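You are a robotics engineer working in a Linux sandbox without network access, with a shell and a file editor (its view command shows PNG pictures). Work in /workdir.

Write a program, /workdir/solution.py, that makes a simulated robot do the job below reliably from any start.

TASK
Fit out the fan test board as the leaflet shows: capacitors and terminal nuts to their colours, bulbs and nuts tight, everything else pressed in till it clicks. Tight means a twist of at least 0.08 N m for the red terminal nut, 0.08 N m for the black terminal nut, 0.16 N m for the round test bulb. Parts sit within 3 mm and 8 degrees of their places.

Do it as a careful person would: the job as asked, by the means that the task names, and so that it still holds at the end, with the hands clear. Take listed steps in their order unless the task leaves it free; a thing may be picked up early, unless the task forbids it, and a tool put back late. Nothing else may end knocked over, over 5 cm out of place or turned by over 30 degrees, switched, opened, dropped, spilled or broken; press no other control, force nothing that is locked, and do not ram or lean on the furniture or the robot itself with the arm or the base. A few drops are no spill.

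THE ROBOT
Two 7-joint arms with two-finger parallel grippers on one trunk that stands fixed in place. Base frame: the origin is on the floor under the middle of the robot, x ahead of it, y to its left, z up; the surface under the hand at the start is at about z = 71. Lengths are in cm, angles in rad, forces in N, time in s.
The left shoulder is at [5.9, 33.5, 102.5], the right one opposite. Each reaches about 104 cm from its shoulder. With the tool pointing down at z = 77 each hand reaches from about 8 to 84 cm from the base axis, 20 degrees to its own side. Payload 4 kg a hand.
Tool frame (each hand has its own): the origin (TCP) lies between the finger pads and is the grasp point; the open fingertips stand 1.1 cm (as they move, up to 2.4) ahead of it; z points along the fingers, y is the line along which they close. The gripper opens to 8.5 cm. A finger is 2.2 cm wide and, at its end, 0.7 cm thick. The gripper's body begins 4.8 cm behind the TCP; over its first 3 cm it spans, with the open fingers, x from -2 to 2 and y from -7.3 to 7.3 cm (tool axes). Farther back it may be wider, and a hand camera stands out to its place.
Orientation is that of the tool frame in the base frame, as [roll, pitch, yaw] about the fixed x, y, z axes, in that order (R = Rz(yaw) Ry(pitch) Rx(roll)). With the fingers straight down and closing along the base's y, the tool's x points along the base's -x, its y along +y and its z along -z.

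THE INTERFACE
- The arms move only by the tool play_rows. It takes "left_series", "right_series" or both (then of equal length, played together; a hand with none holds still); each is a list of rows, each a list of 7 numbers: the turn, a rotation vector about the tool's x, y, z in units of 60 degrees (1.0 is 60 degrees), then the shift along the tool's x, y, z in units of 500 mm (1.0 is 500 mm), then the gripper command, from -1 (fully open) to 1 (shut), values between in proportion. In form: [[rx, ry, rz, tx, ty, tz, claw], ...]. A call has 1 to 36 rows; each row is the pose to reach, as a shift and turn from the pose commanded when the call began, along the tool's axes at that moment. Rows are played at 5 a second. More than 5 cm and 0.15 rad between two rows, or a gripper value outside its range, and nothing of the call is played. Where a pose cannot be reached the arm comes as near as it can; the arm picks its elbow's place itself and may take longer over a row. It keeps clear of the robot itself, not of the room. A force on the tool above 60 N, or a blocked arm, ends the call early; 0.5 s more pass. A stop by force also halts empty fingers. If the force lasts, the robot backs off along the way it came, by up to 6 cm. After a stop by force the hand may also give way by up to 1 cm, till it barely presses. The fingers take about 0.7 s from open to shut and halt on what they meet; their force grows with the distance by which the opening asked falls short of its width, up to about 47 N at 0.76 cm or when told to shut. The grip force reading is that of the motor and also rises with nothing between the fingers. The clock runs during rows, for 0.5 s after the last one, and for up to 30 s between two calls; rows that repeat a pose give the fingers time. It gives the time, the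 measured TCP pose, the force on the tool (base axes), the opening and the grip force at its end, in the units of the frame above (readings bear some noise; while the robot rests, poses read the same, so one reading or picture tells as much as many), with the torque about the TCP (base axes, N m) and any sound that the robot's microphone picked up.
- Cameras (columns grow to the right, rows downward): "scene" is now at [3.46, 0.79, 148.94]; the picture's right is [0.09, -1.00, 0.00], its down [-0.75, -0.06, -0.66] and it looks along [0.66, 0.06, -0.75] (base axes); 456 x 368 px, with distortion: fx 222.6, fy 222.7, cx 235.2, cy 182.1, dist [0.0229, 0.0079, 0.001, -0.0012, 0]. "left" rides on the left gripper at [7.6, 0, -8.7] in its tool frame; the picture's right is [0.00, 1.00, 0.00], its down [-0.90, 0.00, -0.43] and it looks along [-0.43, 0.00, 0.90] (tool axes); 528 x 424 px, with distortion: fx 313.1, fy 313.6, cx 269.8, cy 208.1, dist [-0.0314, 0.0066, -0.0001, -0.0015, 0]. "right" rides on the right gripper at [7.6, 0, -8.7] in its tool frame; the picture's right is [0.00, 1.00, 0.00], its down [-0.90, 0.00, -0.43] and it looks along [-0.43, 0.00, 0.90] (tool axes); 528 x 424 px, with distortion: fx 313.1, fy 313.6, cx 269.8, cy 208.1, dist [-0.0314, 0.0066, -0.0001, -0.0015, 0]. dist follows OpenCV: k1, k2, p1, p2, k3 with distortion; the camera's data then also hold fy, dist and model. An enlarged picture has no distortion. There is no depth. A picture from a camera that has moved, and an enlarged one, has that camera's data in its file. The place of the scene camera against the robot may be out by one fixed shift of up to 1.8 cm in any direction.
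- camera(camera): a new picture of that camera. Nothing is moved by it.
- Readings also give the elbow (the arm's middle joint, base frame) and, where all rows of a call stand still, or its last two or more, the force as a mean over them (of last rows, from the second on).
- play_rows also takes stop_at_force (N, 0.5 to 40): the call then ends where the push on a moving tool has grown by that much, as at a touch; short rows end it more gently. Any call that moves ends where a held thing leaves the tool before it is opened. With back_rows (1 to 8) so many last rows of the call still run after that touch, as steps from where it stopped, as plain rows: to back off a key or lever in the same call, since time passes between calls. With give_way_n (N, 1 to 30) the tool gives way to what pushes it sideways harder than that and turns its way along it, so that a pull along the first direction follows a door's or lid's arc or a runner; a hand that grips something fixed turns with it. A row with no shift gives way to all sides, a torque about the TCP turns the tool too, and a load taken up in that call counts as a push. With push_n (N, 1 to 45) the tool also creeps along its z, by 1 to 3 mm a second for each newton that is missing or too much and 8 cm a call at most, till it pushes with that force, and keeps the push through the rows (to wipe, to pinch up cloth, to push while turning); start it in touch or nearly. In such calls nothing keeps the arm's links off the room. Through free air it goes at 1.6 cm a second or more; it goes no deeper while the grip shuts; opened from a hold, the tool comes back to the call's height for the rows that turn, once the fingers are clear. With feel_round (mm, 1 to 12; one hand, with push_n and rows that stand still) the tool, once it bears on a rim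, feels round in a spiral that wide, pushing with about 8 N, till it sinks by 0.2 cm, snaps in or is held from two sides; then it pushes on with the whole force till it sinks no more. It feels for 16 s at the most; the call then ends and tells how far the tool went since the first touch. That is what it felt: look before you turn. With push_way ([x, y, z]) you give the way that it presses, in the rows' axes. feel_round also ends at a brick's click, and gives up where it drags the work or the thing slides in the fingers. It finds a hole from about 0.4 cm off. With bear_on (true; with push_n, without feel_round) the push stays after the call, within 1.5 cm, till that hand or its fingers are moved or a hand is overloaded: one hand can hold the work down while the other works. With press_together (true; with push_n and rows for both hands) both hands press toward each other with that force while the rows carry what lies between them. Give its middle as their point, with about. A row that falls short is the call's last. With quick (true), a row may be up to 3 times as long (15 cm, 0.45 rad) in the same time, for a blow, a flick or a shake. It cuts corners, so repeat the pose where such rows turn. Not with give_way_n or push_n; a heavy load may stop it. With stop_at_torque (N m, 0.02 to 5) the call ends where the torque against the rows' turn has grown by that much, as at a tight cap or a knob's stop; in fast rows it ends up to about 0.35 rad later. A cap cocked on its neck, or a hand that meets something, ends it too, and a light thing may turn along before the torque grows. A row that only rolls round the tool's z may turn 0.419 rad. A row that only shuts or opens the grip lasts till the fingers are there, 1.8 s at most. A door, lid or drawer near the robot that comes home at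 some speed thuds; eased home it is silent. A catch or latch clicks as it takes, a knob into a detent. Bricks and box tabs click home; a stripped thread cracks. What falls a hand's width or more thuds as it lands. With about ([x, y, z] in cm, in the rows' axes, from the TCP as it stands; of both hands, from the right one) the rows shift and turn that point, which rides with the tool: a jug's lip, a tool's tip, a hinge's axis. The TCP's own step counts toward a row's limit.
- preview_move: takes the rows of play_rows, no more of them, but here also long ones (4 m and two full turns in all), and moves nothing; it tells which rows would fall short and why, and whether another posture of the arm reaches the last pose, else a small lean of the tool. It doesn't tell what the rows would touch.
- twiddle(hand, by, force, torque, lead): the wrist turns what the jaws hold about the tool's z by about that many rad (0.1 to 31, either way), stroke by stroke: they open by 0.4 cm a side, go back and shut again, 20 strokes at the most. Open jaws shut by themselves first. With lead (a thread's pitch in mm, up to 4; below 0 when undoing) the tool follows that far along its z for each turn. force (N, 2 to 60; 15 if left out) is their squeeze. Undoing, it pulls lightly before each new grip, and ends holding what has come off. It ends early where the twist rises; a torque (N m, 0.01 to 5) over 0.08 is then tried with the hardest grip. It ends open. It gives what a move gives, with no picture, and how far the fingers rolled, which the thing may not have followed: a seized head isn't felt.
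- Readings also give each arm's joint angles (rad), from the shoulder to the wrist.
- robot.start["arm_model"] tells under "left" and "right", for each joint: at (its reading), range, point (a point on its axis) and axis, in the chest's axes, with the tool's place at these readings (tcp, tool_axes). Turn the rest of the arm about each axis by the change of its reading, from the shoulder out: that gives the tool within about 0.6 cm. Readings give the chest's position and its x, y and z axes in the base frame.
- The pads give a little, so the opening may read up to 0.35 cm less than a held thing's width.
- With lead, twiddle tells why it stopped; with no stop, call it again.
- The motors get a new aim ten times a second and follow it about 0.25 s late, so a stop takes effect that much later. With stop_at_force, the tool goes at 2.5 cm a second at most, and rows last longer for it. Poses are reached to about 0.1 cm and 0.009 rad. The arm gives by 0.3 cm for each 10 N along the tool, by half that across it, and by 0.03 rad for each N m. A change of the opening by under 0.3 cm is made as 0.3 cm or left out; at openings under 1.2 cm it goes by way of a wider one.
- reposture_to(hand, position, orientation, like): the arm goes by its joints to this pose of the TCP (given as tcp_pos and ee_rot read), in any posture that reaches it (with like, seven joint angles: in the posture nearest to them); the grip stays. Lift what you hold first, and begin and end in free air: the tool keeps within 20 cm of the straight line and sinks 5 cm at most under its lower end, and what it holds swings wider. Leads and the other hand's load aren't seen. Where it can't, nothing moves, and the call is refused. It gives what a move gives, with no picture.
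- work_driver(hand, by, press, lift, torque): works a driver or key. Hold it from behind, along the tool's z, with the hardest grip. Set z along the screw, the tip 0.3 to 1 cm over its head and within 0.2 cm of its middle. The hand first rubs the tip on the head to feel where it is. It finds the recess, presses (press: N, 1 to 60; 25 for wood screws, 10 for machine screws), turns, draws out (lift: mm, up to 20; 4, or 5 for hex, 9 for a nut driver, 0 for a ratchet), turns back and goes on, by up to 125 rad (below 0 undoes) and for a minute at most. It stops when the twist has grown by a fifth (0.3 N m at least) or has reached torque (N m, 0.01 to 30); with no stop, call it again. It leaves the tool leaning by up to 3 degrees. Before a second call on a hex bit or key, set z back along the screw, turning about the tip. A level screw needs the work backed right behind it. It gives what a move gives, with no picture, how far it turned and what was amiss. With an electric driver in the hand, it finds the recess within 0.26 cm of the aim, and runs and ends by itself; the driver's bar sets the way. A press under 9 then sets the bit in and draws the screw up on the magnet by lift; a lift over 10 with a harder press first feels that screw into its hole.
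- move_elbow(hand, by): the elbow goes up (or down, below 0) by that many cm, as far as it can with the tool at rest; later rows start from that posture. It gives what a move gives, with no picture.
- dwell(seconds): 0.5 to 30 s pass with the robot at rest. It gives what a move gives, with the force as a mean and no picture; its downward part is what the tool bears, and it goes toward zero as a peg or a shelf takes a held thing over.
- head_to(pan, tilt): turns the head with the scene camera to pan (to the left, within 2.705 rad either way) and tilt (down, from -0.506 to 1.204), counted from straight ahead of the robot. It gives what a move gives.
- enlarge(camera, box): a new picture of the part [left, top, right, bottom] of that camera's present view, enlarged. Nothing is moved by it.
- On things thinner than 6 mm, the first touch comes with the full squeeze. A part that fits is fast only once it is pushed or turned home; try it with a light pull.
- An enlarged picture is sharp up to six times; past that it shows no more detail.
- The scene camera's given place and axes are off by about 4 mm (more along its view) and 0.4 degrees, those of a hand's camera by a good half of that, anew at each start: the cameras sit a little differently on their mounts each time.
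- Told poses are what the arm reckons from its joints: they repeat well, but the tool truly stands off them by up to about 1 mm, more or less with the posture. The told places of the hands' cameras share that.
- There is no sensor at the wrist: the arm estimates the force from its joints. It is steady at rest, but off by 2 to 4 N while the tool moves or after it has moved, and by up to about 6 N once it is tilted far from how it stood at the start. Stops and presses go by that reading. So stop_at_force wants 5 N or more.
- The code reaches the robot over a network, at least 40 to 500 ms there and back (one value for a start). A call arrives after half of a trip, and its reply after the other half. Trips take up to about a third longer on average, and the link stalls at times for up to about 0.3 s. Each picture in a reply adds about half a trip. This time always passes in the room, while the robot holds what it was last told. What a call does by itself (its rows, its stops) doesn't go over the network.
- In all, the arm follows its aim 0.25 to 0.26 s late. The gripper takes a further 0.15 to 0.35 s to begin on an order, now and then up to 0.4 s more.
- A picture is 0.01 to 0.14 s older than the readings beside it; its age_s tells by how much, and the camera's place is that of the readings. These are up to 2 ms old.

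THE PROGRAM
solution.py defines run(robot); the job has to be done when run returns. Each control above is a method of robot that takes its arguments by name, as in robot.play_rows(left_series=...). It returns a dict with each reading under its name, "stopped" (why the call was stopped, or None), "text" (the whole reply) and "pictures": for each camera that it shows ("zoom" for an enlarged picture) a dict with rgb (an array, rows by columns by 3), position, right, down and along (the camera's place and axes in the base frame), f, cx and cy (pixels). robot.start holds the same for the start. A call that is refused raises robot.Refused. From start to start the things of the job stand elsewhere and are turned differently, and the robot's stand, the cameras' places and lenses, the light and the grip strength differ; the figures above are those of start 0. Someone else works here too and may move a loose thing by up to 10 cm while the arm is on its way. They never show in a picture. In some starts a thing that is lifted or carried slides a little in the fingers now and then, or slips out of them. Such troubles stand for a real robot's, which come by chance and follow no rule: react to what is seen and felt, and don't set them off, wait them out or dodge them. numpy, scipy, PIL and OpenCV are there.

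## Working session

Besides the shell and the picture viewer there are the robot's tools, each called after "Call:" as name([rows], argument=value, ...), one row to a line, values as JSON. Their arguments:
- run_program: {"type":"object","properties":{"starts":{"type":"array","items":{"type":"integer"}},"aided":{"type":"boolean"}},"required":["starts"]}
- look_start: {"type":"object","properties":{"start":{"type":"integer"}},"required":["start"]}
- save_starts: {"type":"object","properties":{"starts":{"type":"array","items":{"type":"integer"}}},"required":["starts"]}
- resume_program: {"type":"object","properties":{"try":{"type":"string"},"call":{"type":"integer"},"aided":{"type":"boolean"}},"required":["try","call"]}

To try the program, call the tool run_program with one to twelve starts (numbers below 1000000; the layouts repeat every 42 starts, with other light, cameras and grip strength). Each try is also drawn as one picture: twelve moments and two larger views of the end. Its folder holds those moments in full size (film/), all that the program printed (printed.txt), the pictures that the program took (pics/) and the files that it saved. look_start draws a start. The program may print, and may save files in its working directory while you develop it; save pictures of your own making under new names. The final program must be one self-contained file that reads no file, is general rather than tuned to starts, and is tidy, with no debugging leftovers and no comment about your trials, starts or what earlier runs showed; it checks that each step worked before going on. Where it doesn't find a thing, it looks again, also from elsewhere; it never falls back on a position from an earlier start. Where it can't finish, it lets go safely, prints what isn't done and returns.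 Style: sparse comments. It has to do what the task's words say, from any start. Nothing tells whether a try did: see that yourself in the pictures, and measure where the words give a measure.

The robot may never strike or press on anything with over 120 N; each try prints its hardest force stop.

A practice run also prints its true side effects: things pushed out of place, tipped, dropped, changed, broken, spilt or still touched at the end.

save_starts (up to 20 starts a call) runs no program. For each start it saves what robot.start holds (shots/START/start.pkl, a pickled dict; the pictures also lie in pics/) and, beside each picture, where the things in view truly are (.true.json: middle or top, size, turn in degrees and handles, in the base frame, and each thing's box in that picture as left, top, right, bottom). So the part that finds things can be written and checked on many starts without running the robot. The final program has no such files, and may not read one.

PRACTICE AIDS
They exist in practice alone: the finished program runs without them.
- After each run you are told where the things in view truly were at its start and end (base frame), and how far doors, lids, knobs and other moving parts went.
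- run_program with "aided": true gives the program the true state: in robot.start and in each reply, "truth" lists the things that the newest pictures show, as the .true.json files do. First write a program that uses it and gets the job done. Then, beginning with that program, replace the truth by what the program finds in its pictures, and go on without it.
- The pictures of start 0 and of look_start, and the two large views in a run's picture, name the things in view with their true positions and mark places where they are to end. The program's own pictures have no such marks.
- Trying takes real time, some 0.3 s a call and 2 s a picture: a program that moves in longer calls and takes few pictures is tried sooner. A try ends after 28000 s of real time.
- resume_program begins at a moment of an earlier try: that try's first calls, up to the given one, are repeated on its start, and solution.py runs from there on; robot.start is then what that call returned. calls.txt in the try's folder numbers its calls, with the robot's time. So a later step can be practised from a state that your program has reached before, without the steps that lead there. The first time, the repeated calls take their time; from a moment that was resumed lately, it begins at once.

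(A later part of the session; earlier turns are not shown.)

```bash
cd /workdir && cat dev/g_job.py
```

```text
# ---------------------------------------------------------------- the job

# Per side, from the board's middle: where the camera stands, what it looks at, and how the hand is turned.
SURVEY = {"right": [((-20, -30, 32), (-9, -30), 0), ((-4, -42, 32), (-7, -32), 0), ((3, -40, 32), (11, -32), 0),
                    ((-8, -32, 32), (11, -30), 0), ((1, -20, 32), (10, -28), 0), ((1, -26, 32), (-7, -28), 0),
                    ((-12, -12, 32), (-11, -18), 0), ((-8, -8, 32), (0, 0), 70), ((-3, -2, 19), (-1, -6), 85),
                    ((-8, -2, 32), (0, 0), -70), ((-3, -8, 19), (-1, -4), -85)],
          "left": [((-20, 30, 32), (-9, 30), 0), ((-4, 42, 32), (-7, 32), 0), ((-4, 38, 32), (6, 32), 0),
                   ((2, 22, 32), (5, 30), 0), ((1, 26, 32), (-7, 28), 0), ((-10, 24, 32), (4, 30), 0),
                   ((-12, 12, 32), (-11, 18), 0), ((-8, 8, 32), (0, 0), -70), ((-3, -2, 19), (-1, 2), -85),
                   ((-8, 2, 32), (0, 0), 70), ((-3, 4, 19), (-1, 0), 85)]}
STOCK = {"right": list(KINDS)[:8], "left": list(KINDS)[8:]}
ON_TABLE = belief((1, 1, 0.02), (0.001, 0.001, 0.1))
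TROUBLE = (Setback, ArithmeticError, LookupError, ValueError)


def squeeze(kind, width):
    """The opening to ask for: shut, but gentle on glass."""
    return width - 0.6 if kind.name == "bulb" and width > 4 else 0.0


def on_table(T):
    """The board's pose, level and standing on the table."""
    return pose(frame(EZ, T[:3, 1]), (*T[:2, 3], TABLE_HEIGHT + BOARD_HEIGHT))


def swivel(T, axis, by):
    """Poses that turn the tool clockwise about an upright axis."""
    n = int(abs(by) / 0.12) + 1
    return [pose(about(EZ, -by * k / n), axis) @ moved(T, -axis) for k in range(1, n + 1)]


class Fitter:
    def __init__(self, robot):
        self.robot, self.jobs, self.readings = robot, jobs(), dict(robot.start, clicked=False)
        self.arms = [Arm(robot, side, self.readings) for side in ("left", "right")]
        self.bench = Bench(self.jobs)

    @property
    def clicked(self):
        return self.readings["clicked"]

    def other(self, arm):
        return self.arms[self.arms[0] is arm]

    def go(self, arm, goal, relief, opening=None, needed=True):
        """Takes an arm to the goal, with the other one out of its way unless that holds a part."""
        if not self.other(arm).part:
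            self.other(arm).park(relief)
        if opening is not None:
            arm.rise(relief)
            arm.opening = opening
        if not arm.travel(goal, relief) and needed:
            raise Setback(f"the {arm.side} arm does not reach its goal")

    def view_from(self, arm, eye, target, relief, roll=0):
        self.go(arm, arm.viewpoint(eye, target, relief, roll), relief, needed=False)
        return arm.view()

    # ------------------------------------------------------------ finding things

    def find_board(self):
        """Finds the board roughly with the head's camera."""
        picture, (pan, tilt) = self.robot.start["pictures"]["scene"], self.robot.start["head pan, tilt"]
        best = 0, None
        for aside in (0, 0.3, -0.3, 0.6, -0.6):
            found = locate(BOARD, "plate", on_table(shift(62, 0)), [View(picture)], 24, 12)
            best = max(best, found, key=first_of)
            note('board', found[0], found[1][:3, 3])  #D
            if best[0] > 0.15:
                break
            for arm in self.arms:
                arm.move(moved(arm.T, arm.rest[:3, 3] - arm.T[:3, 3]))
            self.robot.head_to(pan=pan + aside, tilt=tilt)
            picture = self.robot.camera(camera="scene")["pictures"]["scene"]
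        if best[0] < 0.08:
            raise Setback("the board is not to be found")
        self.bench.board = self.bench.origin = on_table(best[1])

    def calibrate(self, arm, views):
        """Fits the board together with the error of the camera's mount, and takes the plate as a grey card."""
        before = views[0].T
        board = locate(BOARD, "plate", self.bench.board, [views[k] for k in (6, 7, 9)], 4, 6)[1]
        for spans in ((0.8, 0.6, 0.45, 0.3), (0.3, 0.2, 0.15, 0.1)):
            board = fit(BOARD, on_table(board), views, spans, ON_TABLE, every=2, mount=belief(0.3, 0.004))
        arm.mount = arm.mount @ inv(before) @ views[0].T
        plate = apply(board, BOARD.skin[BOARD.skin[:, 6] == COLOURS.index("plate"), :3])
        light = np.log(np.vstack([v.colours(plate[v.clear(plate, [])]) for v in views]) + 1)
        arm.balance = np.exp((-0.045, 0, 0.043) - np.median(light - light.mean(1, keepdims=True), 0))
        for view in views:
            view.rgb *= np.float32(arm.balance)
        self.bench.board = self.bench.origin = on_table(board)
        note('calib', arm.side, (inv(before) @ views[0].T)[:3, 3], rotvec((inv(before) @ views[0].T)[:3, :3]) / DEG, board[:3, 3], eul(board), judge(BOARD, board, views))  #D

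    def survey(self, arm):
        bench, relief = self.bench, Relief(self.bench)
        views = [self.view_from(arm, apply(bench.origin, np.array(eye)),
                                apply(bench.origin, np.array([*target, -BOARD_HEIGHT])), relief, roll)
                 for eye, target, roll in SURVEY[arm.side]]
        self.calibrate(arm, views)
        beside = bench.origin @ shift(-6.3, 30.5 * arm.link.side, MAT_HEIGHT - BOARD_HEIGHT)
        bench.mats[arm.side] = locate(MATS[arm.side], "mat", beside, views[:6], 6, 12, [(BOARD, bench.board)])[1]
        bench.sort_out(views, bench.origin[:3, 3] + (0, 24 * arm.link.side, 0), 26, STOCK[arm.side], False)
        note('found', *[f'{p.kind.name[:5]}{p.centre.round(1)}{p.score:.2f}' if p.T is not None else p.kind.name + ' MISSING' for p in bench.parts if p.kind.name in STOCK[arm.side]])  #D
        snap('survey', views[:7], bench.things())  #D

    def take_stock(self):
        if restore(self): return  #D
        self.find_board()
        for arm in reversed(self.arms):
            self.survey(arm)

    def inspect(self, spot, radius):
        """Looks at a patch of the bench from four sides and brings what is known of it up to date."""
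        bench, relief = self.bench, Relief(self.bench)
        spot = np.array([*spot[:2], bench.table])
        arm = self.arms[int(spot[1] < 0)]
        arm.rise(relief)
        arm.opening = 8.5
        views = [self.view_from(arm, spot + (x, y, 22 + radius), spot, relief)
                 for x, y in ((-13, 0), (-3, -10), (4, 0), (-3, 10))]
        others = bench.things()[1:]
        board = fit(BOARD, on_table(bench.board), views, (0.8, 0.6, 0.45, 0.3, 0.2, 0.15), ON_TABLE, others, 2)
        if judge(BOARD, board, views, others) > max(0.2, judge(BOARD, bench.board, views, others)) + 0.05:
            note('  board moved', (board - bench.board)[:3, 3], eul(board))  #D
            bench.board = on_table(board)
        bench.sort_out(views, spot, radius, KINDS, True)
        note('inspect', spot, 'missing', [p.kind.name for p in bench.parts if p.T is None and p.bay is None])  #D
        snap('inspect', views, bench.things())  #D

    def seek(self, part):
        """Looks for a missing part all over the bench, first where it is likeliest."""
        near = part.last_seen
        if near is None:
            near = apply(self.bench.origin, np.array([0, 28 if part.kind.name in STOCK["left"] else -28, 0]))
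        spots = [apply(self.bench.origin, np.array([x, y, 0])) for x in (-11, 7) for y in (-38, -19, 0, 19, 38)]
        for spot in sorted(spots, key=lambda s: np.linalg.norm(s - near)):
            self.inspect(spot, 13)
            if any(p.kind is part.kind for p in self.bench.loose()):
                return
        raise Missing(f"no {part.kind.name} is to be found")

    def check_grasp(self, arm):
        """Measures how the part sits in the fingers; tells whether that is much as it was taken to be."""
        part, kind, others, believed = arm.part, arm.part.kind, self.bench.things(), arm.load
        view = arm.view(apply(believed, kind.shape.middle), kind.shape.reach + 0.7)
        doubt, expected = arm.doubt, [believed] + [arm.T @ inv(arm.planned.G)] * (arm.doubt == "failed")
        if doubt != "new":
            expected[0] = view.T @ inv(arm.sight[0].T) @ arm.sight[1]
            if has_slid(kind.shape, *arm.sight, view):
                doubt = "knocked" if doubt else "slid"
            if doubt and kind.name == "bulb" and arm.width < 3.6:
                doubt = "swung"
        found = fit_held(kind, expected, arm.T, arm.width, view, others, doubt)
        T = right_way_round(part, found, view, others)
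        note('  in hand', judge(kind.shape, T, [view], others, kind.colour), arm.doubt, doubt, np.round(GATE, 2) if arm.doubt != 'new' else '', np.round(RATIO, 1), (apply(T, kind.shape.middle) - apply(believed, kind.shape.middle)) @ arm.T[:3, :3], (rotvec(T[:3, :3] @ believed[:3, :3].T) @ arm.T[:3, :3] / DEG).round(1), 'SLID' * int(doubt != arm.doubt or np.any(np.greater(kind.differ(believed, T), (0.17, 0.06)))))  #D
        snap('hand', [view], [(kind.shape, T)], others)  #D
        arm.grasp, arm.doubt = Grasps(inv(T) @ arm.T, arm.grasp.width, arm.grasp.flaw), None
        if doubt not in (None, "touched") or T is not found:
            arm.sight = view, T
        if T is not found:
            arm.planned = arm.grasp
        return np.all(np.less(kind.differ(believed, T), (0.3, 0.1)))

    def check_board(self, arm, job, radius):
        """Measures where the board is, around the job's place and as this camera sees it."""
        bench = self.bench
        held = [(arm.part.shape, arm.load)] if arm.part else []
        view = arm.view(apply(bench.board @ job.seat, job.depth * EZ), radius, held)
        others = bench.things()[1:]
        score, board, wide = 0.0, bench.board, (0.7, 0.5, 0.35) if radius > 5 else ()
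        for turned in (0, -4, 4, -9, 9) if wide else (0,):
            T = on_table(bench.board @ job.seat @ pose(about(EZ, turned * DEG)) @ inv(job.seat))
            T = close_fit(BOARD, T, view, others, belief((1, 1, 0.04), (0.002, 0.002, 0.02)), wide)
            score, board = max((score, board), (judge(BOARD, T, [view], others) - 0.08 * bool(turned), T), key=first_of)
            if score > 0.4:
                break
        note('  board', score, (board @ job.seat - bench.board @ job.seat)[:3, 3], eul(board)[2])  #D
        snap('board', [view], [(BOARD, board), *held], others)  #D
        if score > 0.15:
            bench.board = board
        elif wide:
            self.find_board_again(arm)

    def find_board_again(self, arm):
        bench, relief, before = self.bench, Relief(self.bench), self.bench.board
        views = [self.view_from(arm, before[:3, 3] + (-8, y, 36), before[:3, 3], relief) for y in (-6, 6)]
        score, board = locate(BOARD, "plate", on_table(before), views, 13, 30, bench.things()[1:])
        note('  board again', score, board[:3, 3], eul(board))  #D
        if score > 0.15:
            bench.board = on_table(board)
        raise Setback("the board was not where it had been")

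    # ------------------------------------------------------------ moving parts

    def shut(self, arm, part, grasp):
        """Closes the fingers on a part; tells whether they found its width."""
        arm.grip(squeeze(part.kind, grasp.width))
        if not -0.4 < arm.width - grasp.width < 0.3:
            note('  BAD WIDTH', arm.width, grasp.width)  #D
            arm.grip(max(arm.width, grasp.width) + 0.6)
            part.bad_holds.append(grasp)
            return False
        arm.part, arm.grasp, arm.planned, arm.doubt, part.held = part, grasp, grasp, "new", True
        return True

    def let_go(self, arm, slack=0.4):
        arm.part = None
        arm.grip(arm.width + 2 * slack)

    def draw_out(self, arm):
        arm.move(moved(arm.T, 2.2 * straight_up(arm.T)), 0.6)

    def reach_down(self, arm, goal, relief):
        """Brings the open fingers down round a part; tells whether nothing was in their way."""
        near = moved(goal, 1.8 * straight_up(goal))
        self.go(arm, moved(near, EZ * max(0.8, relief.lift(near, arm.cloud(), 0.7))), relief)
        return arm.creep(near) and arm.creep(goal, 0.3)

    def pick(self, part, step):
        """Takes a part, unless a close look shows it so far off that the step has to be planned anew."""
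        arm, kind, relief, others = step.arm, part.kind, Relief(self.bench), self.bench.things(part)
        opening, watch = step.grasp.width + 2 * step.slack, step.T @ step.grasp.G @ shift(z=-5.5)
        self.go(arm, moved(watch, EZ * relief.lift(watch, hand_cloud(float(step.grasp.width), 0.5))), relief, opening)
        view = arm.view(part.centre, kind.shape.reach + 2)
        tries = [close_fit(kind.shape, step.T, view, others, belief((0.5, 0.5, 0.07), (0.07, 0.07, 0.3)), wide)
                 for wide in ((), (0.45, 0.35, 0.3))]
        T = right_way_round(part, max(tries, key=lambda U: support(kind.shape, U, view, others)), view, others)
        note('  sees', judge(kind.shape, T, [view], others, kind.colour), np.round(kind.differ(step.T, T), 2))  #D
        snap('pick', [view], [(kind.shape, T)], others)  #D
        if judge(kind.shape, T, [view], others, kind.colour) < max(0.1, DOUBTFUL / (1 + part.setbacks)):
            part.lose()
            raise Setback(f"the {kind.name} is not where it was")
        part.T = T
        if np.any(np.greater(kind.differ(step.T, T), np.array([0.35, 0.12]) * (0.3 + 1.4 * step.slack))):
            return
        if not (self.reach_down(arm, T @ step.grasp.G, relief) and self.shut(arm, part, step.grasp)):
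            self.draw_out(arm)
            part.bad_holds.append(step.grasp)
            part.lose()
            raise Setback(f"the fingers missed the {kind.name}")
        arm.grasp = Grasps(step.grasp.G @ shift(*(inv(T @ step.grasp.G) @ arm.T)[:3, 3] * (1, 0, 1)),
                           step.grasp.width, step.grasp.flaw)
        self.check_grasp(arm)
        self.draw_out(arm)
        arm.rise(Relief(self.bench))

    def aim(self, giver, taker, grasp):
        """Where the taker has to go, by its own view of the part, and the grasp that it gets there."""
        kind, shape, believed = giver.part.kind, giver.part.shape, giver.load
        view = taker.view(apply(believed, shape.middle), shape.reach + 1.5, [giver.blind])
        T = close_fit(shape, believed, view, (), belief((0.15, 0.15, 0.07), 0.015, view.T[:3, :3]), (0.3,))
        note('  taker sees', judge(shape, T, [view], (), kind.colour), (apply(T, shape.middle) - apply(believed, shape.middle)) @ taker.T[:3, :3])  #D
        snap('taker', [view], [(shape, T)])  #D
        if judge(shape, T, [view], (), kind.colour) > 0.25:
            return T @ grasp.G, grasp
        if kind.name != "bulb" or giver.width > 3.6:
            return believed @ grasp.G, grasp
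        T = fit_held(kind, [believed], giver.T, giver.width, view, (), "swung")
        note('  SWUNG', judge(shape, T, [view], (), kind.colour), np.round(kind.differ(T, believed), 2))  #D
        goal = moved(believed @ grasp.G, apply(T, shape.globe[1]) - apply(believed, shape.globe[1]))
< truncated lines 264-393 >
...d.name, (inv(self.bench.board @ job.seat) @ arm.load)[:3, 3], angle(arm.load[:3, 2], EZ) / DEG, self.clicked, arm.reading('contact_force'))  #D
            arm.press(3)
        if not self.clicked:
            arm.doubt = "touched"
            self.check_grasp(arm)
            if not self.has_entered(arm, job, True):
                raise Setback(f"the {job.kind.name} slid in the fingers")
        job.done = self.clicked
        self.leave_in_place(arm, job)

    def thumb(self, job):
        """Presses on the part's top with shut fingers till it clicks."""
        bench, shape = self.bench, job.kind.shape
        tilts = np.array([0, 15, -15, 30, -30])
        R = about(EY, tilts * DEG) @ FINGERS_DOWN
        edge = np.stack([0.9 * np.sign(-R[:, 2, 0].round(3)), 0 * tilts, fingertip(0) + 0 * tilts], 1)
        tips = Grasps(pose(R, shape.high[2] * EZ - np.einsum("nij,nj->ni", R, edge)), 0 * tilts, 0.02 * np.abs(tilts))
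        relief, poses = Relief(bench, job.part), job.seat @ pose(yaws(30 if job.kind.round else 90))
        costs = np.array([hold_costs(arm, relief, bench.board @ poses, tips, 47, 2.0, (0.0,))[0] for arm in self.arms])
        costs += [[[0.003 * gap(arm.T, bench.board @ job.seat)[0] + 0.1 * gap(arm.T, bench.board @ T @ tips.G[0])[1]]
                   for T in poses] for arm in self.arms]
        if not np.isfinite(costs.min()):
            return
        side, turned, k = np.unravel_index(costs.argmin(), costs.shape)
        arm, home = self.arms[side], poses[turned] @ tips.G[k]
        self.go(arm, bench.board @ shift(z=job.depth + 4) @ home, Relief(bench), 4.0)
        self.check_board(arm, job, 8)
        arm.opening = 0.0
        arm.creep(bench.board @ shift(z=job.proud + 0.7) @ home)
        arm.creep(bench.board @ shift(z=-0.9) @ home, 0.2)
        touch = (inv(bench.board) @ arm.T - home)[2, 3]
        note('  thumb touches', touch, 'expected', job.proud)  #D
        for force in (35, 45):
            if not self.clicked and -0.6 < touch < job.depth - job.entry + 0.25:
                arm.press(force)
                note('  THUMB', job.kind.name, arm.side, tilts[k], force, (inv(bench.board) @ arm.T - home)[:3, 3], self.clicked, arm.reading('contact_force'))  #D
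        if touch > -0.6:
            arm.press(3)
        job.done, job.proud = self.clicked, float(np.clip((inv(bench.board) @ arm.T - home)[2, 3], 0, job.depth))
        arm.move(bench.board @ shift(z=job.depth + 4) @ home, 1.5)
        if touch <= -0.6 and not job.done:
            self.give_up_place(job, "is not in its place")

    def catch_thread(self, arm, job, relief):
        """Turns the held part under light pressure, so that a light pull no longer lifts it."""
        axis, globe = (self.bench.board @ job.seat)[:3, 3], job.kind.shape.globe
        for _ in range(2):
            if globe:  # the socket holds the foot, so the bulb stands straight once its globe is over the middle
                arm.push(5, line_to(arm.T, moved(arm.T, (axis - apply(arm.load, globe[1])) * (1, 1, 0)), 0.1))
            start, pivot = arm.T, axis if globe else arm.load[:3, 3]
            ahead = np.array(swivel(start, pivot, np.clip(arm.roll_left, 0.05, 2.2)))
            free = np.isfinite(relief.crowding(ahead, hand_cloud(float(arm.grasp.width), 0.35)))
            free[:4] = True
            arm.push(7, [start, *ahead[:np.argmin([*(free & arm.link.is_steady(ahead)), False])]])
            arm.press(3)
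            note('  THREAD', gap(start, arm.T)[1], 'height', self.height(arm, job), (axis - apply(arm.load, job.kind.shape.middle))[:2])  #D
            if not self.has_entered(arm, job) or arm.is_held_down():
                break
            arm.play(swivel(arm.T, pivot, -gap(start, arm.T)[1]))
            arm.creep(moved(start, -0.5 * EZ), 0.12)
        if not self.has_entered(arm, job):
            raise Setback(f"the thread of the {job.kind.name} does not catch")
        self.leave_in_place(arm, job)

    def screw(self, job):
        """Turns a threaded part down, stroke by stroke, till the twist shows that it is tight."""
        bench, relief, is_nut = self.bench, Relief(self.bench, job.part), job.kind.family == "nut"
        plans = [(*strokes(arm, relief, bench.board @ job.seat, TURNING[job.kind.family]), arm) for arm in self.arms]
        _, grasp, first, last, arm = min(plans, key=lambda plan: plan[0] + 0.003 * gap(plan[4].T, bench.board)[0])
        if grasp is None:
            raise Setback(f"no hand can turn the {job.kind.name}")
        note('  turn', arm.side, first, last, _, round(angle(grasp.G[:3, 2], -EZ) / DEG))  #D

        def hold(by=0.0):
            height = max(0.0, job.proud - job.turned / (2 * np.pi) * job.pitch)
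            return bench.board @ job.seat @ pose(about(EZ, first - by), height * EZ) @ grasp.G

        def sweep(start, end):
            angles = np.linspace(start, end, int(abs(end - start) / (0.38 if is_nut else 0.12)) + 2)[1:]
            if is_nut:
                return [arm.T @ pose(about(EZ, a - start)) for a in angles]
            return [moved(hold(a), -EZ * max(0, a - start) / (2 * np.pi) * job.pitch) for a in angles]

        self.go(arm, moved(hold(), 5 * EZ), Relief(bench), grasp.width + 0.7)
        self.check_board(arm, job, 8)
        if not self.reach_down(arm, hold(), Relief(bench)):
            return self.draw_out(arm)
        stops, limit = 0, job.turned + 1.6 * job.run
        while job.turned < limit:
            before = arm.T
            if is_nut and job.turned > job.run + 2:
                reply = arm.call("twiddle", hand=arm.side, by=min(first - last, 2.0), lead=10 * job.pitch, torque=0.16)
                job.done, by = "torque asked" in str(reply["stopped"]), reply.get("fingers rolled", 0)
                arm.opening = grasp.width + 0.7
            else:
                arm.grip(grasp.width - (0.4 if is_nut else 0.6))
                if abs(arm.width - grasp.width) > 0.36:
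                    arm.grip(grasp.width + 0.7)
                    break
                before, rows = arm.T, sweep(0, np.clip(arm.roll_left, 0.3, first - last))
                why = arm.play(rows) if is_nut else arm.play(rows, stop_at_torque=0.35)
                by = (0.4 - rotvec(arm.T[:3, :3] @ before[:3, :3].T)[2]) % (2 * np.pi) - 0.4
                stops = stops + 1 if why and by < 0.6 else 0
                job.done = not is_nut and by < 0.25 and stops >= (2 if job.turned > 0.95 * job.run else 4)
                note('  STROKE', by, job.turned, arm.T[2, 3] - hold()[2, 3], arm.width, arm.reading('moment'), arm.reading('contact_force'), arm.reading('grasp_force'))  #D
                is_jammed = np.linalg.norm(arm.reading("contact_force")) > 16
                arm.grip(grasp.width + 0.7)
                if is_jammed and not job.done:
                    break
            job.turned += max(by, 0.3)
            if job.done:
                break
            arm.play(sweep((0.4 - rotvec(arm.T[:3, :3] @ hold()[:3, :3].T)[2]) % (2 * np.pi) - 0.4, 0))
            arm.move(hold())
        note('  SCREWED', job.kind.name, job.turned, job.done)  #D
        arm.move(moved(arm.T, 5 * EZ), 1)

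    def tug(self, job):
        """Takes hold of a part that would not go home and pulls lightly: if it is loose, it comes out again."""
        bench, part = self.bench, job.part
        part.T = bench.board @ job.seat
        planner = Planner(self.arms, bench, part, job)
        arm = min(self.arms, key=lambda arm: planner.seat_costs[arm].min())
        grasp = planner.grasps[planner.seat_costs[arm].argmin()]
        place = shift(z=job.proud) @ inv(bench.board) @ planner.seating(arm, single(grasp))[1][0] @ grasp.G
        self.go(arm, bench.board @ shift(z=5) @ place, Relief(bench), grasp.width + 0.7)
        self.check_board(arm, job, 8)
        if not (self.reach_down(arm, bench.board @ place, Relief(bench)) and self.shut(arm, part, grasp)):
            self.draw_out(arm)
            self.give_up_place(job, "does not stand as it should")
        if arm.is_held_down():
            job.done = not job.pitch and job.proud < 0.2
            self.let_go(arm, 0.35)
            part.held = False
        else:
            job.part = part.bay = None
        self.draw_out(arm)

    # ------------------------------------------------------------ the order of work

    def choose(self, job):
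        """The part of the job's kind that is easiest to fit, and how to take it."""
        bench = self.bench
        for part in bench.parts:
            if part.T is None and part.astray:
                part.astray = False
                self.inspect(part.last_seen, 13)
        if not any(p.kind is job.kind for p in bench.loose()):
            self.seek(next(p for p in bench.parts if p.kind is job.kind and p.bay is None))
        for part in bench.loose():
            if job.takes(part.kind, part.T, bench.board):
                job.receive(part, bench.board)
                raise Setback(f"the {part.kind.name} already stands in its place")
        plans = [(p, Planner(self.arms, bench, p, job).from_rest(p.T)) for p in bench.loose() if p.kind is job.kind]
        return min(plans, key=lambda plan: plan[1].cost + plan[0].setbacks)

    def make_room(self, part, step, job):
        """For a part that is hard to take: what to move to a clearing first, if that is the better way."""
        shifted = Planner(self.arms, self.bench, part, job).to_clearing()
        ways = [(step.cost, part, step), (shifted.cost + 4.5, part, shifted)]
        for near in self.bench.loose():
            if near is not part and np.linalg.norm(near.centre - part.centre) < 8:
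                shifted = Planner(self.arms, self.bench, near, job).to_clearing()
                freed = Planner(self.arms, self.bench, part, job, near).from_rest(part.T)
                ways.append((shifted.cost + freed.cost + 1.5, near, shifted))
        note('  ways', [(round(float(c), 1), p.kind.name) for c, p, _ in ways])  #D
        return min(ways, key=first_of)[1:]

    def fetch(self, job):
        part, step = self.choose(job)
        if step.cost > 6.5:
            part, step = self.make_room(part, step, job)
        if not step.action:
            planner = Planner(self.arms, self.bench, part, job)
            if part.setbacks % 3 != 2 and self.nudge(part, planner):
                return
            planner.relief.relax(min(0.35, 0.1 + 0.05 * part.setbacks))
            step = planner.to_clearing()
            note('  RELAXED', part.setbacks, step.cost)  #D
        if not step.action:
            part.lose()
            raise Setback(f"there is no way to take the {part.kind.name}")
        plan_note(job, step)  #D
        self.pick(part, step)
        if step.action == "shift" and part.held:
            self.put_aside(step.arm)
            part.setbacks += 1

    def bring(self, job):
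        """Takes a part of the job's kind to its place, a step at a time."""
        for _ in range(16):
            arm = next((arm for arm in self.arms if arm.part), None)
            if arm is None:
                self.fetch(job)
                continue
            planner = Planner(self.arms, self.bench, arm.part, job)
            step = planner.from_hand(arm) if arm.part.kind is job.kind else Step()
            plan_note(job, step)  #D
            self.readings["clicked"] = False
            if not step.action:
                arm.part.bad_holds.append(arm.grasp)
                self.put_aside(arm)
            elif step.action == "hand over":
                self.hand_over(arm, step, planner)
            elif step.action == "set down":
                self.set_down(arm, step, planner.relief)
            elif self.insert(arm, job, step, planner.relief):
                return self.catch_thread(arm, job, planner.relief) if job.pitch else self.press_in(arm, job)
        raise Setback(f"the {job.kind.name} does not get to its place")

    def recover(self, job, afresh):
        """Gives up a part that has slipped out and gets the hands clear; afresh also puts a held part down."""
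        for arm in self.arms:
            part, arm.part = arm.part, None
            if part:
                arm.grip(arm.opening)
                part.T = arm.load
                in_place = job.takes(part.kind, part.T, self.bench.board)
                if in_place and (not arm.pinches or self.clicked or arm.is_held_down()):
                    arm.part, job.done = part, self.clicked
                    self.leave_in_place(arm, job)
                elif arm.pinches:
                    arm.part, arm.doubt = part, "failed" if arm.doubt != "new" else "new"
                else:
                    part.lose()
            arm.rise(Relief(self.bench))
        for arm in self.arms:
            if arm.part and afresh:
                part = arm.part
                part.bad_holds.append(arm.grasp)
                self.put_aside(arm)
                if part.T is not None:
                    part.lose()

    def work(self, job):
        checkpoint(self, job)  #D
        self.readings["clicked"] = False
        deadline = self.readings["time"] + 900
        for attempt in range(8):
            try:
                if job.part is None:
                    self.bring(job)
                for step in (self.screw if job.pitch else self.thumb, self.tug):
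                    if not job.done:
                        step(job)
            except Missing as setback:
                return print(setback)
            except TROUBLE:
                note('SETBACK', sys.exc_info()[1] if isinstance(sys.exc_info()[1], Setback) else traceback.format_exc())  #D
                with contextlib.suppress(*TROUBLE):
                    self.recover(job, attempt % 2 == 1)
            if job.done or self.readings["time"] > deadline:
                return

    def stand_back(self):
        """Puts down whatever is held and takes the hands clear."""
        for arm in self.arms:
            with contextlib.suppress(*TROUBLE):
                if arm.part:
                    self.put_aside(arm)
            with contextlib.suppress(*TROUBLE):
                arm.rise(Relief(self.bench))
                arm.opening = arm.opening if arm.part else 8.5
                arm.park(Relief(self.bench))

    def run(self):
        try:
            self.take_stock()
            regulator = next(job for job in self.jobs if job.kind.name == "regulator")
            for job in self.jobs + self.jobs:
                if skip(job): continue  #D
                if not job.done and (job.kind.name != "knob" or regulator.part):
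                    self.work(job)
        except Setback as setback:
            print(setback)
        checkpoint(self, None)  #D
        if self.bench.board is not None:
            self.stand_back()
        for job in self.jobs:
            if not job.done:
                print("Not done:", job)


def run(robot):
    begin(robot)  #D
    Fitter(robot).run()
```

```bash
cd /workdir && sed -n 262,396p dev/g_job.py; ls runs/025_start26; ls runs | grep -E "^024|^025"
```

```text
        note('  SWUNG', judge(shape, T, [view], (), kind.colour), np.round(kind.differ(T, believed), 2))  #D
        goal = moved(believed @ grasp.G, apply(T, shape.globe[1]) - apply(believed, shape.globe[1]))
        return goal, Grasps(inv(T) @ goal, grasp.width, grasp.flaw)

    def hand_over(self, giver, step, planner):
        taker, part, relief = step.arm, giver.part, planner.relief
        spot = planner.meeting(giver, giver.grasp, taker, step.grasp)
        if spot is None:
            part.bad_holds.append(step.grasp)
            raise Setback("the hands cannot meet")
        self.go(giver, spot @ giver.grasp.G, relief)
        if not self.check_grasp(giver):
            return
        self.go(taker, giver.load @ step.grasp.G @ shift(z=-13), relief, step.grasp.width + 0.9)
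        taker.move(giver.load @ step.grasp.G @ shift(z=-5), 2, stop_at_force=10)
        goal, grasp = self.aim(giver, taker, step.grasp)
        if not (taker.creep(goal @ shift(z=-2)) and taker.creep(goal, 0.3) and self.shut(taker, part, grasp)):
            taker.move(goal @ shift(z=-12), 1.5)
            taker.park(relief)
            part.bad_holds.append(step.grasp)
            raise Setback(f"the {taker.side} hand missed the {part.kind.name}")
        self.let_go(giver)
        giver.move(giver.T @ shift(z=-10), 1.2)
        giver.park(relief)
        self.check_grasp(taker)

    def set_down(self, arm, step, relief):
        part = arm.part
        self.go(arm, moved(step.T @ arm.grasp.G, 2.5 * EZ), relief)
        self.check_grasp(arm)
        if arm.creep(moved(step.T @ arm.grasp.G, 0.5 * EZ)):
            arm.creep(moved(step.T @ arm.grasp.G, -0.6 * EZ), 0.12, 6)
        part.T, part.held = moved(arm.load, EZ * (step.T - arm.load)[2, 3]), False
        self.let_go(arm, 0.5)
        self.draw_out(arm)

    def put_aside(self, arm):
        """Puts the held part down out of the way: in a proper rest if it can, else just as it hangs."""
        part = arm.part
        planner = Planner(self.arms, self.bench, part, None)
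        step = planner.aside(arm, arm.grasp)
        plan_note(None, step)  #D
        if step.action:
            return self.set_down(arm, step, planner.relief)
        goal = pose(FINGERS_DOWN, planner.clearing())
        self.go(arm, moved(goal, EZ * planner.relief.lift(goal, arm.cloud())), planner.relief)
        arm.creep(goal, 0.2, 6)
        part.T = arm.load
        part.lose()
        self.let_go(arm, 0.8)
        self.draw_out(arm)

    def nudge(self, part, planner):
        """Slides a hemmed-in part free; tells whether there was a way to."""
        arm, start, way = planner.nudge()
        if arm is None:
            return False
        note(' > nudge', arm.side, start[:3, 3], way)  #D
        relief = Relief(self.bench)
        self.go(arm, moved(start, EZ * relief.lift(start, hand_cloud(0, 0.0))), relief, 0.0)
        if arm.creep(start, 0.3):
            arm.creep(moved(start, way), 0.2, 10)
            arm.move(moved(arm.T, -0.4 * unit(way)))
        part.T = moved(part.T, way)
        part.lose()
        return True

    # ------------------------------------------------------------ fitting parts

    def height(self, arm, job):
        """How far the held part's foot is above the rim of its place."""
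        return (inv(self.bench.board @ job.seat) @ arm.load)[2, 3] - job.depth

    def has_entered(self, arm, job, pressed=False):
        """Whether the held part stands in its place, neither on the rim nor deeper than it could be."""
        T = inv(self.bench.board @ job.seat) @ arm.load
        return ((-0.3 if pressed else job.catch) < T[2, 3] < job.depth - job.entry
                and np.hypot(*T[:2, 3]) < 0.75 and angle(T[:3, 2], EZ) < 15 * DEG)

    def insert(self, arm, job, step, relief):
        """Starts the held part into its place; tells whether it stayed in the fingers as planned."""
        bench, seat = self.bench, inv(self.bench.board) @ step.T

        def over(height):
            return bench.board @ shift(z=job.depth + height) @ seat @ arm.grasp.G

        self.go(arm, over(2.5 + relief.lift(over(2.5), arm.cloud(), 0.7)), relief)
        if not self.check_grasp(arm):
            return False
        self.check_board(arm, job, 8)
        for attempt in range(3):
            if not arm.creep(over(0.8)):
                break
            if not self.check_grasp(arm):
                arm.rise(relief)
                return False
            self.check_board(arm, job, 4.5)
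            arm.move(over(0.45))
            arm.move(over(0.25))
            note('  aim', (arm.T - over(0.25))[:3, 3], gap(arm.T, over(0.25))[1] / DEG)  #D
            arm.creep(over(-job.depth - 0.2), 0.12)
            note('  TOUCH', job.kind.name, self.height(arm, job), 'of', job.depth, (arm.T - over(0))[:2, 3])  #D
            if self.height(arm, job) > -job.entry and not self.clicked:
                arm.push(10, [arm.T] * 5, feel_round=3 + attempt)
                arm.press(3)
                note('  FELT', self.height(arm, job), (arm.T - over(0))[:2, 3])  #D
                if self.has_entered(arm, job) and not self.clicked:
                    arm.doubt = "touched"
                    self.check_grasp(arm)
            if self.clicked and not job.pitch or self.has_entered(arm, job):
                return True
            arm.doubt = "failed"
            arm.move(moved(arm.T, EZ * max(0.5, 0.3 - self.height(arm, job))), 0.5)
        raise Setback(f"the {job.kind.name} does not go in")

    def leave_in_place(self, arm, job):
        arm.part.T = arm.load
        job.receive(arm.part, self.bench.board)
        self.let_go(arm, 0.35)
        self.draw_out(arm)

    def give_up_place(self, job, why):
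        part, job.part = job.part, None
        part.T = self.bench.board @ job.seat
        part.lose()
        raise Setback(f"the {job.kind.name} {why}")

    def press_in(self, arm, job):
        """Presses the held part home as hard as the grip bears."""
        if not self.clicked:
            arm.press(26)
            note('  PUSHED', job.kind.name, (inv(self.bench.board @ job.seat) @ arm.load)[:3, 3], angle(arm.load[:3, 2], EZ) / DEG, self.clicked, arm.reading('contact_force'))  #D
            arm.press(3)
        if not self.clicked:
            arm.doubt = "touched"
pics
025_start26
```

```bash
cd /workdir && cat dev/c_vision.py
```

```text
# ---------------------------------------------------------------- vision

def colour_table():
    r, g, b = np.meshgrid(*[np.arange(4.0, 256, 8) + 10] * 3, indexing="ij")
    rg, gb, light = np.log(r / g).ravel(), np.log(g / b).ravel(), np.log((r + g + b) / 3).ravel()
    grain = 3 / np.exp(light) + 0.11 * ((np.maximum(r, g).ravel() - 238) / 16).clip(0, 1)
    table = []
    for u, v, su, sv, dark, bright in PALETTE.values():
        far = ((rg - u) / np.hypot(su, grain)) ** 2 + ((gb - v) / np.hypot(sv, grain)) ** 2
        beyond = np.maximum(np.log(dark + 10) - light, light - np.log(bright + 10)).clip(0) / 0.15
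        table.append(1 / (1 + (far / 2.5) ** 2 + beyond ** 2))
    return np.array(table, np.float32)


LIKE = colour_table()
DEBUG = []  #D


def colour_index(rgb):
    k = np.minimum(rgb, 255).astype(np.int32) >> 3
    return (k[..., 0] << 10) + (k[..., 1] << 5) + k[..., 2]


class View:
    """An undistorted picture with its camera's pose and what stood before the lens."""

    def __init__(self, picture, T=None, balance=(1, 1, 1), blinds=()):
        self.f, self.centre = picture["f"], np.array([picture["cx"], picture["cy"]])
        self.T = told_pose(picture) if T is None else T
        self.blinds = list(blinds)
        rgb = picture["rgb"]
        if "dist" in picture:
            told, wanted = (np.c_[np.diag([self.f, fy, 1])[:, :2], [*self.centre, 1]] for fy in (picture["fy"], self.f))
            rgb = cv2.undistort(rgb, told, np.array(picture["dist"]), None, wanted)
        self.rgb = cv2.GaussianBlur(rgb.astype(np.float32) * np.float32(balance), (0, 0), 0.7)
        self.size = np.array(rgb.shape[1::-1])

    @property
    def eye(self):
        return self.T[:3, 3]

    def project(self, P):
        c = (P - self.eye) @ self.T[:3, :3]
        return c[..., :2] / np.maximum(c[..., 2:], 0.1) * self.f + self.centre

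    def shows(self, uv, border=5):
        return ((uv > border) & (uv < self.size - border)).all(-1)

    def sample(self, uv):
        grid = np.float32(uv.reshape(len(uv), -1, 2))
        return cv2.remap(self.rgb, grid, None, cv2.INTER_LINEAR, borderMode=cv2.BORDER_REPLICATE).reshape(
            *uv.shape[:-1], 3)

    def profiles(self, X, M, steps, apart):
        """The colours on three lines side by side through each point X along M, and the middle line's pixels."""
        uv = self.project(X)
        across = (self.project(X + 0.01 * M) - uv) * 100
        aside = (unit(across[:, ::-1] * [1, -1]) * apart)[:, None, None] * np.array([-1, 0, 1])[:, None, None]
        line = uv[:, None] + across[:, None] * steps[:, None]
        return self.sample(line[:, None] + aside), line

    def colours(self, P):
        return self.sample(self.project(P)) if len(P) else np.zeros((0, 3))

    def likeness(self, P, colour):
        return LIKE[colour, colour_index(self.colours(P))]

    def clear(self, P, others, margin=-0.08):
        """Which points are in the picture and hidden by none of the other things."""
        seen = self.shows(self.project(P))
        for shape, T in [*self.blinds, *others]:
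            back = inv(T)
            seen[seen] = ~shape.hides(apply(back, P[seen]), apply(back, self.eye), margin)
        return seen


def told_pose(picture):
    return pose(turn(rotvec(np.stack([picture[k] for k in ("right", "down", "along")], 1))), picture["position"])


def in_line(shape, T, view, others):
    """Those of the other things that stand near the line of sight."""
    to = apply(T, shape.middle) - view.eye
    return [(s, U) for s, U in others if U is not T
            and np.linalg.norm(np.cross(apply(U, s.middle) - view.eye, unit(to))) < s.reach + shape.reach]


def open_edges(shape, T, view, others, every):
    """Caps the edges' roles: at 0 where they are hidden, at a crease where a white part lies behind its own outline."""
    eye = apply(inv(T), view.eye)
    P, M, role, colour = shape.contour(eye, every)
    seen = role > 0
    lifted = P[seen] + M[seen] * 0.04 * (role[seen] == 3)[:, None] + unit(eye - P[seen]) * 0.15
    seen[seen] = ~shape.hides(lifted, eye) & view.clear(apply(T, lifted), others)
    inner = seen & (role == 3) & (colour == COLOURS.index("white")) & (shape.reach < 5)
    inner[inner] = shape.hides(2 * (P + 0.15 * M)[inner] - eye, eye)
    return 3 * seen - 2 * inner


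def find_edges(view, X, M, role, colour, span):
    """For each model edge point, how far out along its normal the picture's edge lies, and how sure that is."""
    pixel = np.linalg.norm(X - view.eye, axis=1).mean() / view.f
    n = int(np.clip(span / pixel, 3, 12))
    step = max(pixel, span / n)
    s = np.arange(-n - 3, n + 4) * step
    lines, line = view.profiles(X, M, s, 1.5 * step / pixel)
    profile = lines.mean(1)
    rise = np.linalg.norm(profile[:, 2:] - profile[:, :-2], axis=-1)
    a, b, c = rise[:, 1:-3], rise[:, 2:-2], rise[:, 3:-1]
    like = LIKE[colour[:, None], colour_index(profile)]
    inner, outer = np.maximum(like[:, :-6], like[:, 1:-5]), np.minimum(like[:, 6:], like[:, 5:-1])
    tint = (0.15 + 0.85 * inner) * np.where(role[:, None] == 1, 0.15 + 0.85 * outer,
                                            1 - 0.5 * outer * (colour[:, None] > 0))
    contrast = b / (profile[:, 3:-3].mean(-1) + 30)
    worth = ((b >= c) & (b > a)) * tint * ((contrast - 0.03) / 0.15).clip(0, 1)
    k = (worth * contrast ** 0.3 * np.exp(-0.5 * (s[3:-3] / (0.7 * span + 0.5 * pixel)) ** 2)).argmax(1)
    i = np.arange(len(X))
    offset = s[3:-3][k] + step * (0.5 * (a - c)[i, k] / np.minimum((a - 2 * b + c)[i, k], -1e-6)).clip(-1, 1)
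    return offset, worth[i, k] * view.shows(line[i, k + 3]), pixel


def belief(shift_by, turn_by, axes=np.eye(3)):
    """The information matrix of a pose known to within these shifts and turns about the given axes."""
    info = np.zeros((6, 6))
    for k, spread in ((0, shift_by), (3, turn_by)):
        info[k:k + 3, k:k + 3] = axes / (np.ones(3) * spread) ** 2 @ axes.T
    return info


def fit(shape, T, views, spans, info, others=(), every=1, play=0.04, mount=None):
    """Moves the shape onto the pictures' edges. With mount, the cameras' common error is solved for too."""
    first, nudges = T, np.zeros((len(views), 2))
    others = [in_line(shape, T, v, others) for v in views]
    size, drift = 12 + 2 * len(views), np.zeros(6)
    for n, span in enumerate(spans):
        if n % 3 == 0:
            seen = [open_edges(shape, T, v, o, every) for v, o in zip(views, others)]
        centre, rows = apply(T, shape.middle), [np.zeros((0, size + 3))]
        for k, view in enumerate(views):
            U = moved(T, view.T[:3, :2] @ nudges[k])
            P, M, role, colour = shape.contour(apply(inv(U), view.eye), every)
            role = np.minimum(role, seen[k])
            use = role > 0
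            if use.sum() < 3:
                continue
            X, M, axes = apply(U, P[use]), M[use] @ T[:3, :3].T, view.T[:3, :3]
            offset, worth, pixel = find_edges(view, X, M, role[use], colour[use], span)
            row = np.zeros((len(X), size + 3))
            row[:, :3], row[:, 3:6] = M, np.cross(X - centre, M)
            row[:, 6:9], row[:, 9:12] = -M @ axes, -np.cross(X - view.eye, M) @ axes
            row[:, 12 + 2 * k:14 + 2 * k] = M @ axes[:, :2]
            row[:, -3], row[:, -1] = offset, 0.3 * span + 0.5 * pixel
            row[:, -2] = worth * np.where(role[use] == 1, 0.3, 1) * every / (pixel + 0.04 + 0.3 * span) ** 2
            rows.append(row)
        rows = np.vstack(rows)
        J, (offset, worth, scale) = rows[:, :size], rows[:, size:].T
        prior = np.diag(np.r_[np.zeros(6), np.full(6, 1e12 if mount is None else 0), np.full(size - 12, play ** -2)])
        prior[:6, :6] = info
        prior[6:12, 6:12] += 0 if mount is None else mount
        pull = -prior @ np.r_[centre - apply(first, shape.middle), rotvec(T[:3, :3] @ first[:3, :3].T), drift,
                              nudges.ravel()]
        d, weight = np.zeros(size), worth
        for _ in range(4):
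            d = np.linalg.solve(J.T @ (J * weight[:, None]) + prior, J.T @ (weight * offset) + pull)
            weight = worth / (1 + ((offset - J @ d) / scale) ** 2) ** 2
        T = pose(turn(d[3:6]), centre + d[:3]) @ moved(T, -centre)
        nudges += d[12:].reshape(-1, 2)
        if mount is not None:
            drift += d[6:12]
            for view in views:
                view.T = view.T @ pose(turn(d[9:12]), d[6:9])
    return T


def judge(shape, T, views, others=(), colour=None):
    """How well the pictures bear out the shape at this pose, from 0 to 1."""
    edge, skin, spill = np.zeros((3, 2)) + [0, 2]
    for view in views:
        near, eye = in_line(shape, T, view, others), apply(inv(T), view.eye)
        P, M, role, hue = shape.contour(eye)
        role = np.minimum(role, open_edges(shape, T, view, near, 1))
        if np.count_nonzero(role) < 3:
            continue
        P, M, role, hue = (a[role > 0] for a in (P, M, role, hue))
        X, M = apply(T, P), M @ T[:3, :3].T
        offset, worth, pixel = find_edges(view, X, M, role, hue, 0.12)
        weight = np.where(role == 1, 0.15, 1)
        edge += weight @ (worth ** 0.5 * np.exp(-(offset / (0.07 + 0.6 * pixel)) ** 2)), weight.sum()
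        beside = (X + M * (0.15 + 2 * pixel))[(role == 3) & (hue == colour)]
        beside = beside[view.clear(beside, near)]
        spill += view.likeness(beside, colour).sum(), len(beside)
        P, hue = shape.skin[:, :3], shape.skin[:, 6].astype(int)
        facing = (unit(eye - P) * shape.skin[:, 3:6]).sum(1)
        use = (facing > 0.15) & ~shape.hides(P + unit(eye - P) * 0.1, eye) & view.clear(apply(T, P), near)
        weight = (facing * shape.skin[:, 7])[use]
        skin += weight @ view.likeness(apply(T, P[use]), hue[use]), weight.sum()
    DEBUG[:] = edge[0] / edge[1], skin[0] / skin[1], spill[0] / spill[1], edge[1]  #D
    return edge[0] / (edge[1] + 3) * skin[0] / skin[1] * (1 - 0.3 * spill[0] / spill[1])


def support(shape, T, view, others, doubt=1.0, leeway=0.05):
    """Whatever the colours: the length of the shape's edges that a close picture shows, less what it lacks."""
    P, M, role, _ = shape.contour(apply(inv(T), view.eye))
    role = np.minimum(role, open_edges(shape, T, view, in_line(shape, T, view, others), 1))
    if np.count_nonzero(role) < 3:
        return -99.0
    X, M, role = apply(T, P[role > 0]), M[role > 0] @ T[:3, :3].T, role[role > 0]
    pixel = np.linalg.norm(X - view.eye, axis=1).mean() / view.f
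    s = np.arange(-6, 7) * max(pixel, 0.02)
    lines = view.profiles(X, M, s, 2.5 * s[7] / pixel)[0]
    profile = lines.mean(1)
    rise = np.linalg.norm(profile[:, 2:] - profile[:, :-2], axis=-1)
    peak, astray = rise[:, 1:-1], 1.2 * np.linalg.norm(lines[:, 2, 2:-2] - lines[:, 0, 2:-2], axis=-1)
    found = ((peak >= rise[:, 2:]) & (peak > rise[:, :-2])) * peak ** 2 / (peak ** 2 + astray ** 2 + 1e-9)
    found *= ((peak / (profile[:, 2:-2].mean(-1) + 30) - 0.012) / 0.06).clip(0, 1) * np.exp(-(s[2:-2] / leeway) ** 2)
    gain, loss = np.array([(0, 0), (1, 0.05), (3.8, 1.6), (2.9, 1.4)])[role].T
    return shape.step * np.where(np.abs(M @ view.T[:3, 0]) > 0.8, 0.5, 1) @ (gain * found.max(1) - doubt * loss)


def slopes(image):
    """Per pixel, the squared strength of the edge, and its direction as a vector at twice the angle."""
    gx, gy = (cv2.Sobel(image, cv2.CV_32F, *d, scale=0.25) for d in ((1, 0), (0, 1)))
    xx, xy, yy = (gx * gx).sum(2), (gx * gy).sum(2), (gy * gy).sum(2)
    return xx + yy, np.dstack([xx - yy, 2 * xy])


def has_slid(shape, before, T, view):
    """Whether the edges of a held part, at T in the earlier picture, have shifted in the later one."""
    middle = apply(inv(before.T) @ T, shape.middle)
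    cells = np.stack(np.meshgrid(np.arange(-150, 150), np.arange(-195, 195), 0), -1)[:, :, 0]
    plane, fields = middle + cells * shape.reach / 130, []
    for v in (before, view):
        strength, heading = slopes(cv2.GaussianBlur(np.log(v.sample(v.project(apply(v.T, plane))) + 20), (0, 0), 1.3))
        fields.append(heading / (strength[..., None] + 0.0016))
    P = apply(before.T, plane[1::3, 1::3].reshape(-1, 3) * (1 + 1.5 / middle[2]))
    on_part = shape.hides(apply(inv(T), 2 * P - before.eye), apply(inv(T), before.eye), -0.07)
    on_part &= before.clear(P, [], -0.15)
    pattern = fields[0] * np.kron(on_part.reshape(130, 100), np.ones((3, 3), np.float32))[..., None]
    match = cv2.matchTemplate(fields[1], pattern[45:-45, 4:-4], cv2.TM_CCORR) / ((pattern ** 2).sum() + 1e-6)
    GATE[:] = match[44:47, 3:6].max(), match.max()  #D
    return match[44:47, 3:6].max() < max(0.91 * match.max(), 0.2)


GATE = []  #D


class Cues:
    """Maps of a picture for the search: one for each colour and one for each direction of edge."""

    PAD, BINS = 70, 8

    def __init__(self, view, slack):
        self.view = view
        layers = [LIKE[k, colour_index(view.rgb)] for k in range(len(COLOURS))]
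        strength, heading = slopes(view.rgb)
        strength = ((np.sqrt(strength) / (view.rgb.mean(2) + 30) - 0.04) / 0.25).clip(0, 1)
        heading = 0.5 * np.arctan2(heading[..., 1], heading[..., 0])
        for k in range(self.BINS):
            layers.append(strength * np.cos(heading - np.float32(k * np.pi / self.BINS)) ** 8)
        free = np.ones(view.rgb.shape[:2], np.uint8)
        for shape, T in view.blinds:
            for corners in shape.corners:
                if (apply(inv(view.T) @ T, corners)[:, 2] > 1).all():
                    cv2.fillConvexPoly(free, cv2.convexHull(np.int32(view.project(apply(T, corners)))), 0)
        self.free = np.pad(cv2.erode(free, np.ones((5, 5), np.uint8)), self.PAD) > 0
        self.maps = np.stack([np.where(self.free, np.pad(cv2.GaussianBlur(m, (0, 0), slack), self.PAD) * 255, 70)
                              .astype(np.uint8) for m in layers])

    def cells(self, P):
        uv = np.rint(self.view.project(P)).astype(int).clip(-self.PAD, self.view.size + self.PAD - 1) + self.PAD
        return uv[..., 1] * self.free.shape[1] + uv[..., 0]

    def probes(self, shape, R, centre, colour, every):
        """For the shape at centre in each turn R: cells to read, and their weights as edge, skin and surroundings."""
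        view = self.view
        eye = (view.eye - centre) @ R + shape.middle
        P, M, role, hue = shape.contour(eye, every)
        skin = shape.skin[::(every + 1) // 2]
        facing = (unit(eye[:, None] - skin[:, :3]) * skin[:, 3:6]).sum(-1).clip(0) * (skin[:, 6] > 0) * skin[:, 7]
        X, beside, on = (centre + (Q - shape.middle) @ R.transpose(0, 2, 1) for Q in (P, P + 0.45 * M, skin[:, :3]))
        d = view.project(beside) - view.project(X)
        heading = np.rint(np.arctan2(d[..., 1], d[..., 0]) / np.pi * self.BINS).astype(int) % self.BINS
        for Q, layer, weight in ((X, len(COLOURS) + heading, np.array([0, 0.2, 1, 1])[role]),
                                 (on, skin[:, 6].astype(int), facing), (beside, colour, (role == 3) * (hue == colour))):
            weight = np.float32(weight * view.shows(view.project(Q)))
            keep = np.argsort(-weight, 1)[:, :max(1, (weight > 0).sum(1).max())]
            yield (np.take_along_axis(a, keep, 1) for a in (self.cells(Q) + layer * self.free.size, weight))


def scan(shape, colour, R, centres, cues, every, gate=0.0):
    """Scores of the shape for each place of its middle and each turn."""
    scores = np.zeros((len(centres), len(R)), np.float32)
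    cells = np.array([c.cells(centres) for c in cues], int)
    seen = np.array([c.free.take(k) for c, k in zip(cues, cells)])
    like = np.array([c.maps[colour].take(k) for c, k in zip(cues, cells)]) / 255
    likely = np.nonzero((like * seen).sum(0) > gate * np.maximum(seen.sum(0), min(2, len(cues))) - 1e-9)[0]
    tiles = (centres[likely, :2] // 6) @ [1, 1000]
    for tile in np.unique(tiles):
        i = likely[tiles == tile]
        middle, sums = centres[i].mean(0), np.zeros((2, 3, len(i), len(R)), np.float32)
        for c, cell, counts in zip(cues, cells[:, i], seen[:, i] | (gate == 0)):
            if counts.any():
                for n, (probe, weight) in enumerate(c.probes(shape, R, middle, colour, every)):
                    found = c.maps.take((cell[counts] - c.cells(middle))[:, None, None] + probe, mode="clip")
                    sums[0, n, counts] += np.einsum("nkp,kp->nk", found, weight) / 255
                    sums[1, n, counts] += weight.sum(1)
        edge, skin, spill = sums[0] / (sums[1] + 3)
        scores[i] = edge * skin * (1 - 0.5 * spill)
    return scores


def grid(centre, radius, step):
    steps = np.arange(-radius, radius + 1e-6, step)
    return np.stack(np.meshgrid(steps, steps, 0), -1).reshape(-1, 3) + centre


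def locate(shape, colour, T, views, radius, swivel, others=()):
    """Seeks a large level thing within radius and swivel of the pose T; gives its score and its pose."""
    colour, R = COLOURS.index(colour), about(EZ, np.arange(-swivel, swivel + 1, 3) * DEG) @ T[:3, :3]
    centres = grid(apply(T, shape.middle), radius, 0.8)
    scores = scan(shape, colour, R, centres, [Cues(v, 2.0) for v in views], 5)
    found = []
    for _ in range(3 + swivel // 45):
        n, k = np.unravel_index(scores.argmax(), scores.shape)
        scores[np.linalg.norm(centres - centres[n], axis=1) < 2 + swivel / 45] *= R[:, 0] @ R[k, 0] < 0.8
        U = fit(shape, pose(R[k], centres[n] - R[k] @ shape.middle), views, (1.2, 1, 0.7, 0.5, 0.3, 0.2),
                belief((3, 3, 0.05), (0.001, 0.001, 0.1)), others, 2, 0.15)
        found.append((judge(shape, U, views, others, colour), U))
    RATIO[:] = sorted([(round(float(c), 2), round(float(np.arctan2(U[1, 0], U[0, 0]) / DEG))) for c, U in found], reverse=True)  #D
    return max(found, key=first_of)


def guesses(kind, places, cues, most):
    """The likeliest poses of a part. Places lists how it may rest, how that leans, and on which ground points."""
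    shape, found = kind.shape, []
    for rest, lean, ground in places:
        on_axis = abs(rest[2, 2]) > 0.99
        R = lean @ yaws(360 if on_axis and kind.round else 12, 180 if on_axis else 360) @ rest
        centres = ground + lean[:, 2] * ((shape.middle - shape.points) @ rest[2]).max()
        scores = scan(shape, kind.colour, R, centres, cues, 3, 0.3)
        alike = np.einsum("aij,bij->ab", R, R) > 1 + 2 * np.cos(40 * DEG)
        for _ in range(most):
            if scores.max(initial=0) < 0.03:
                break
            n, k = np.unravel_index(scores.argmax(), scores.shape)
            found.append((scores[n, k], pose(R[k], centres[n] - R[k] @ shape.middle)))
            scores[np.linalg.norm(centres - centres[n], axis=1) < 1.5] *= ~alike[k]
    best = []
    for _, T in sorted(found, key=lambda f: -f[0]):
        if len(best) < most and all(np.any(np.greater(kind.differ(T, U), (0.7, 0.2))) for U in best):
            best.append(T)
    return best
```

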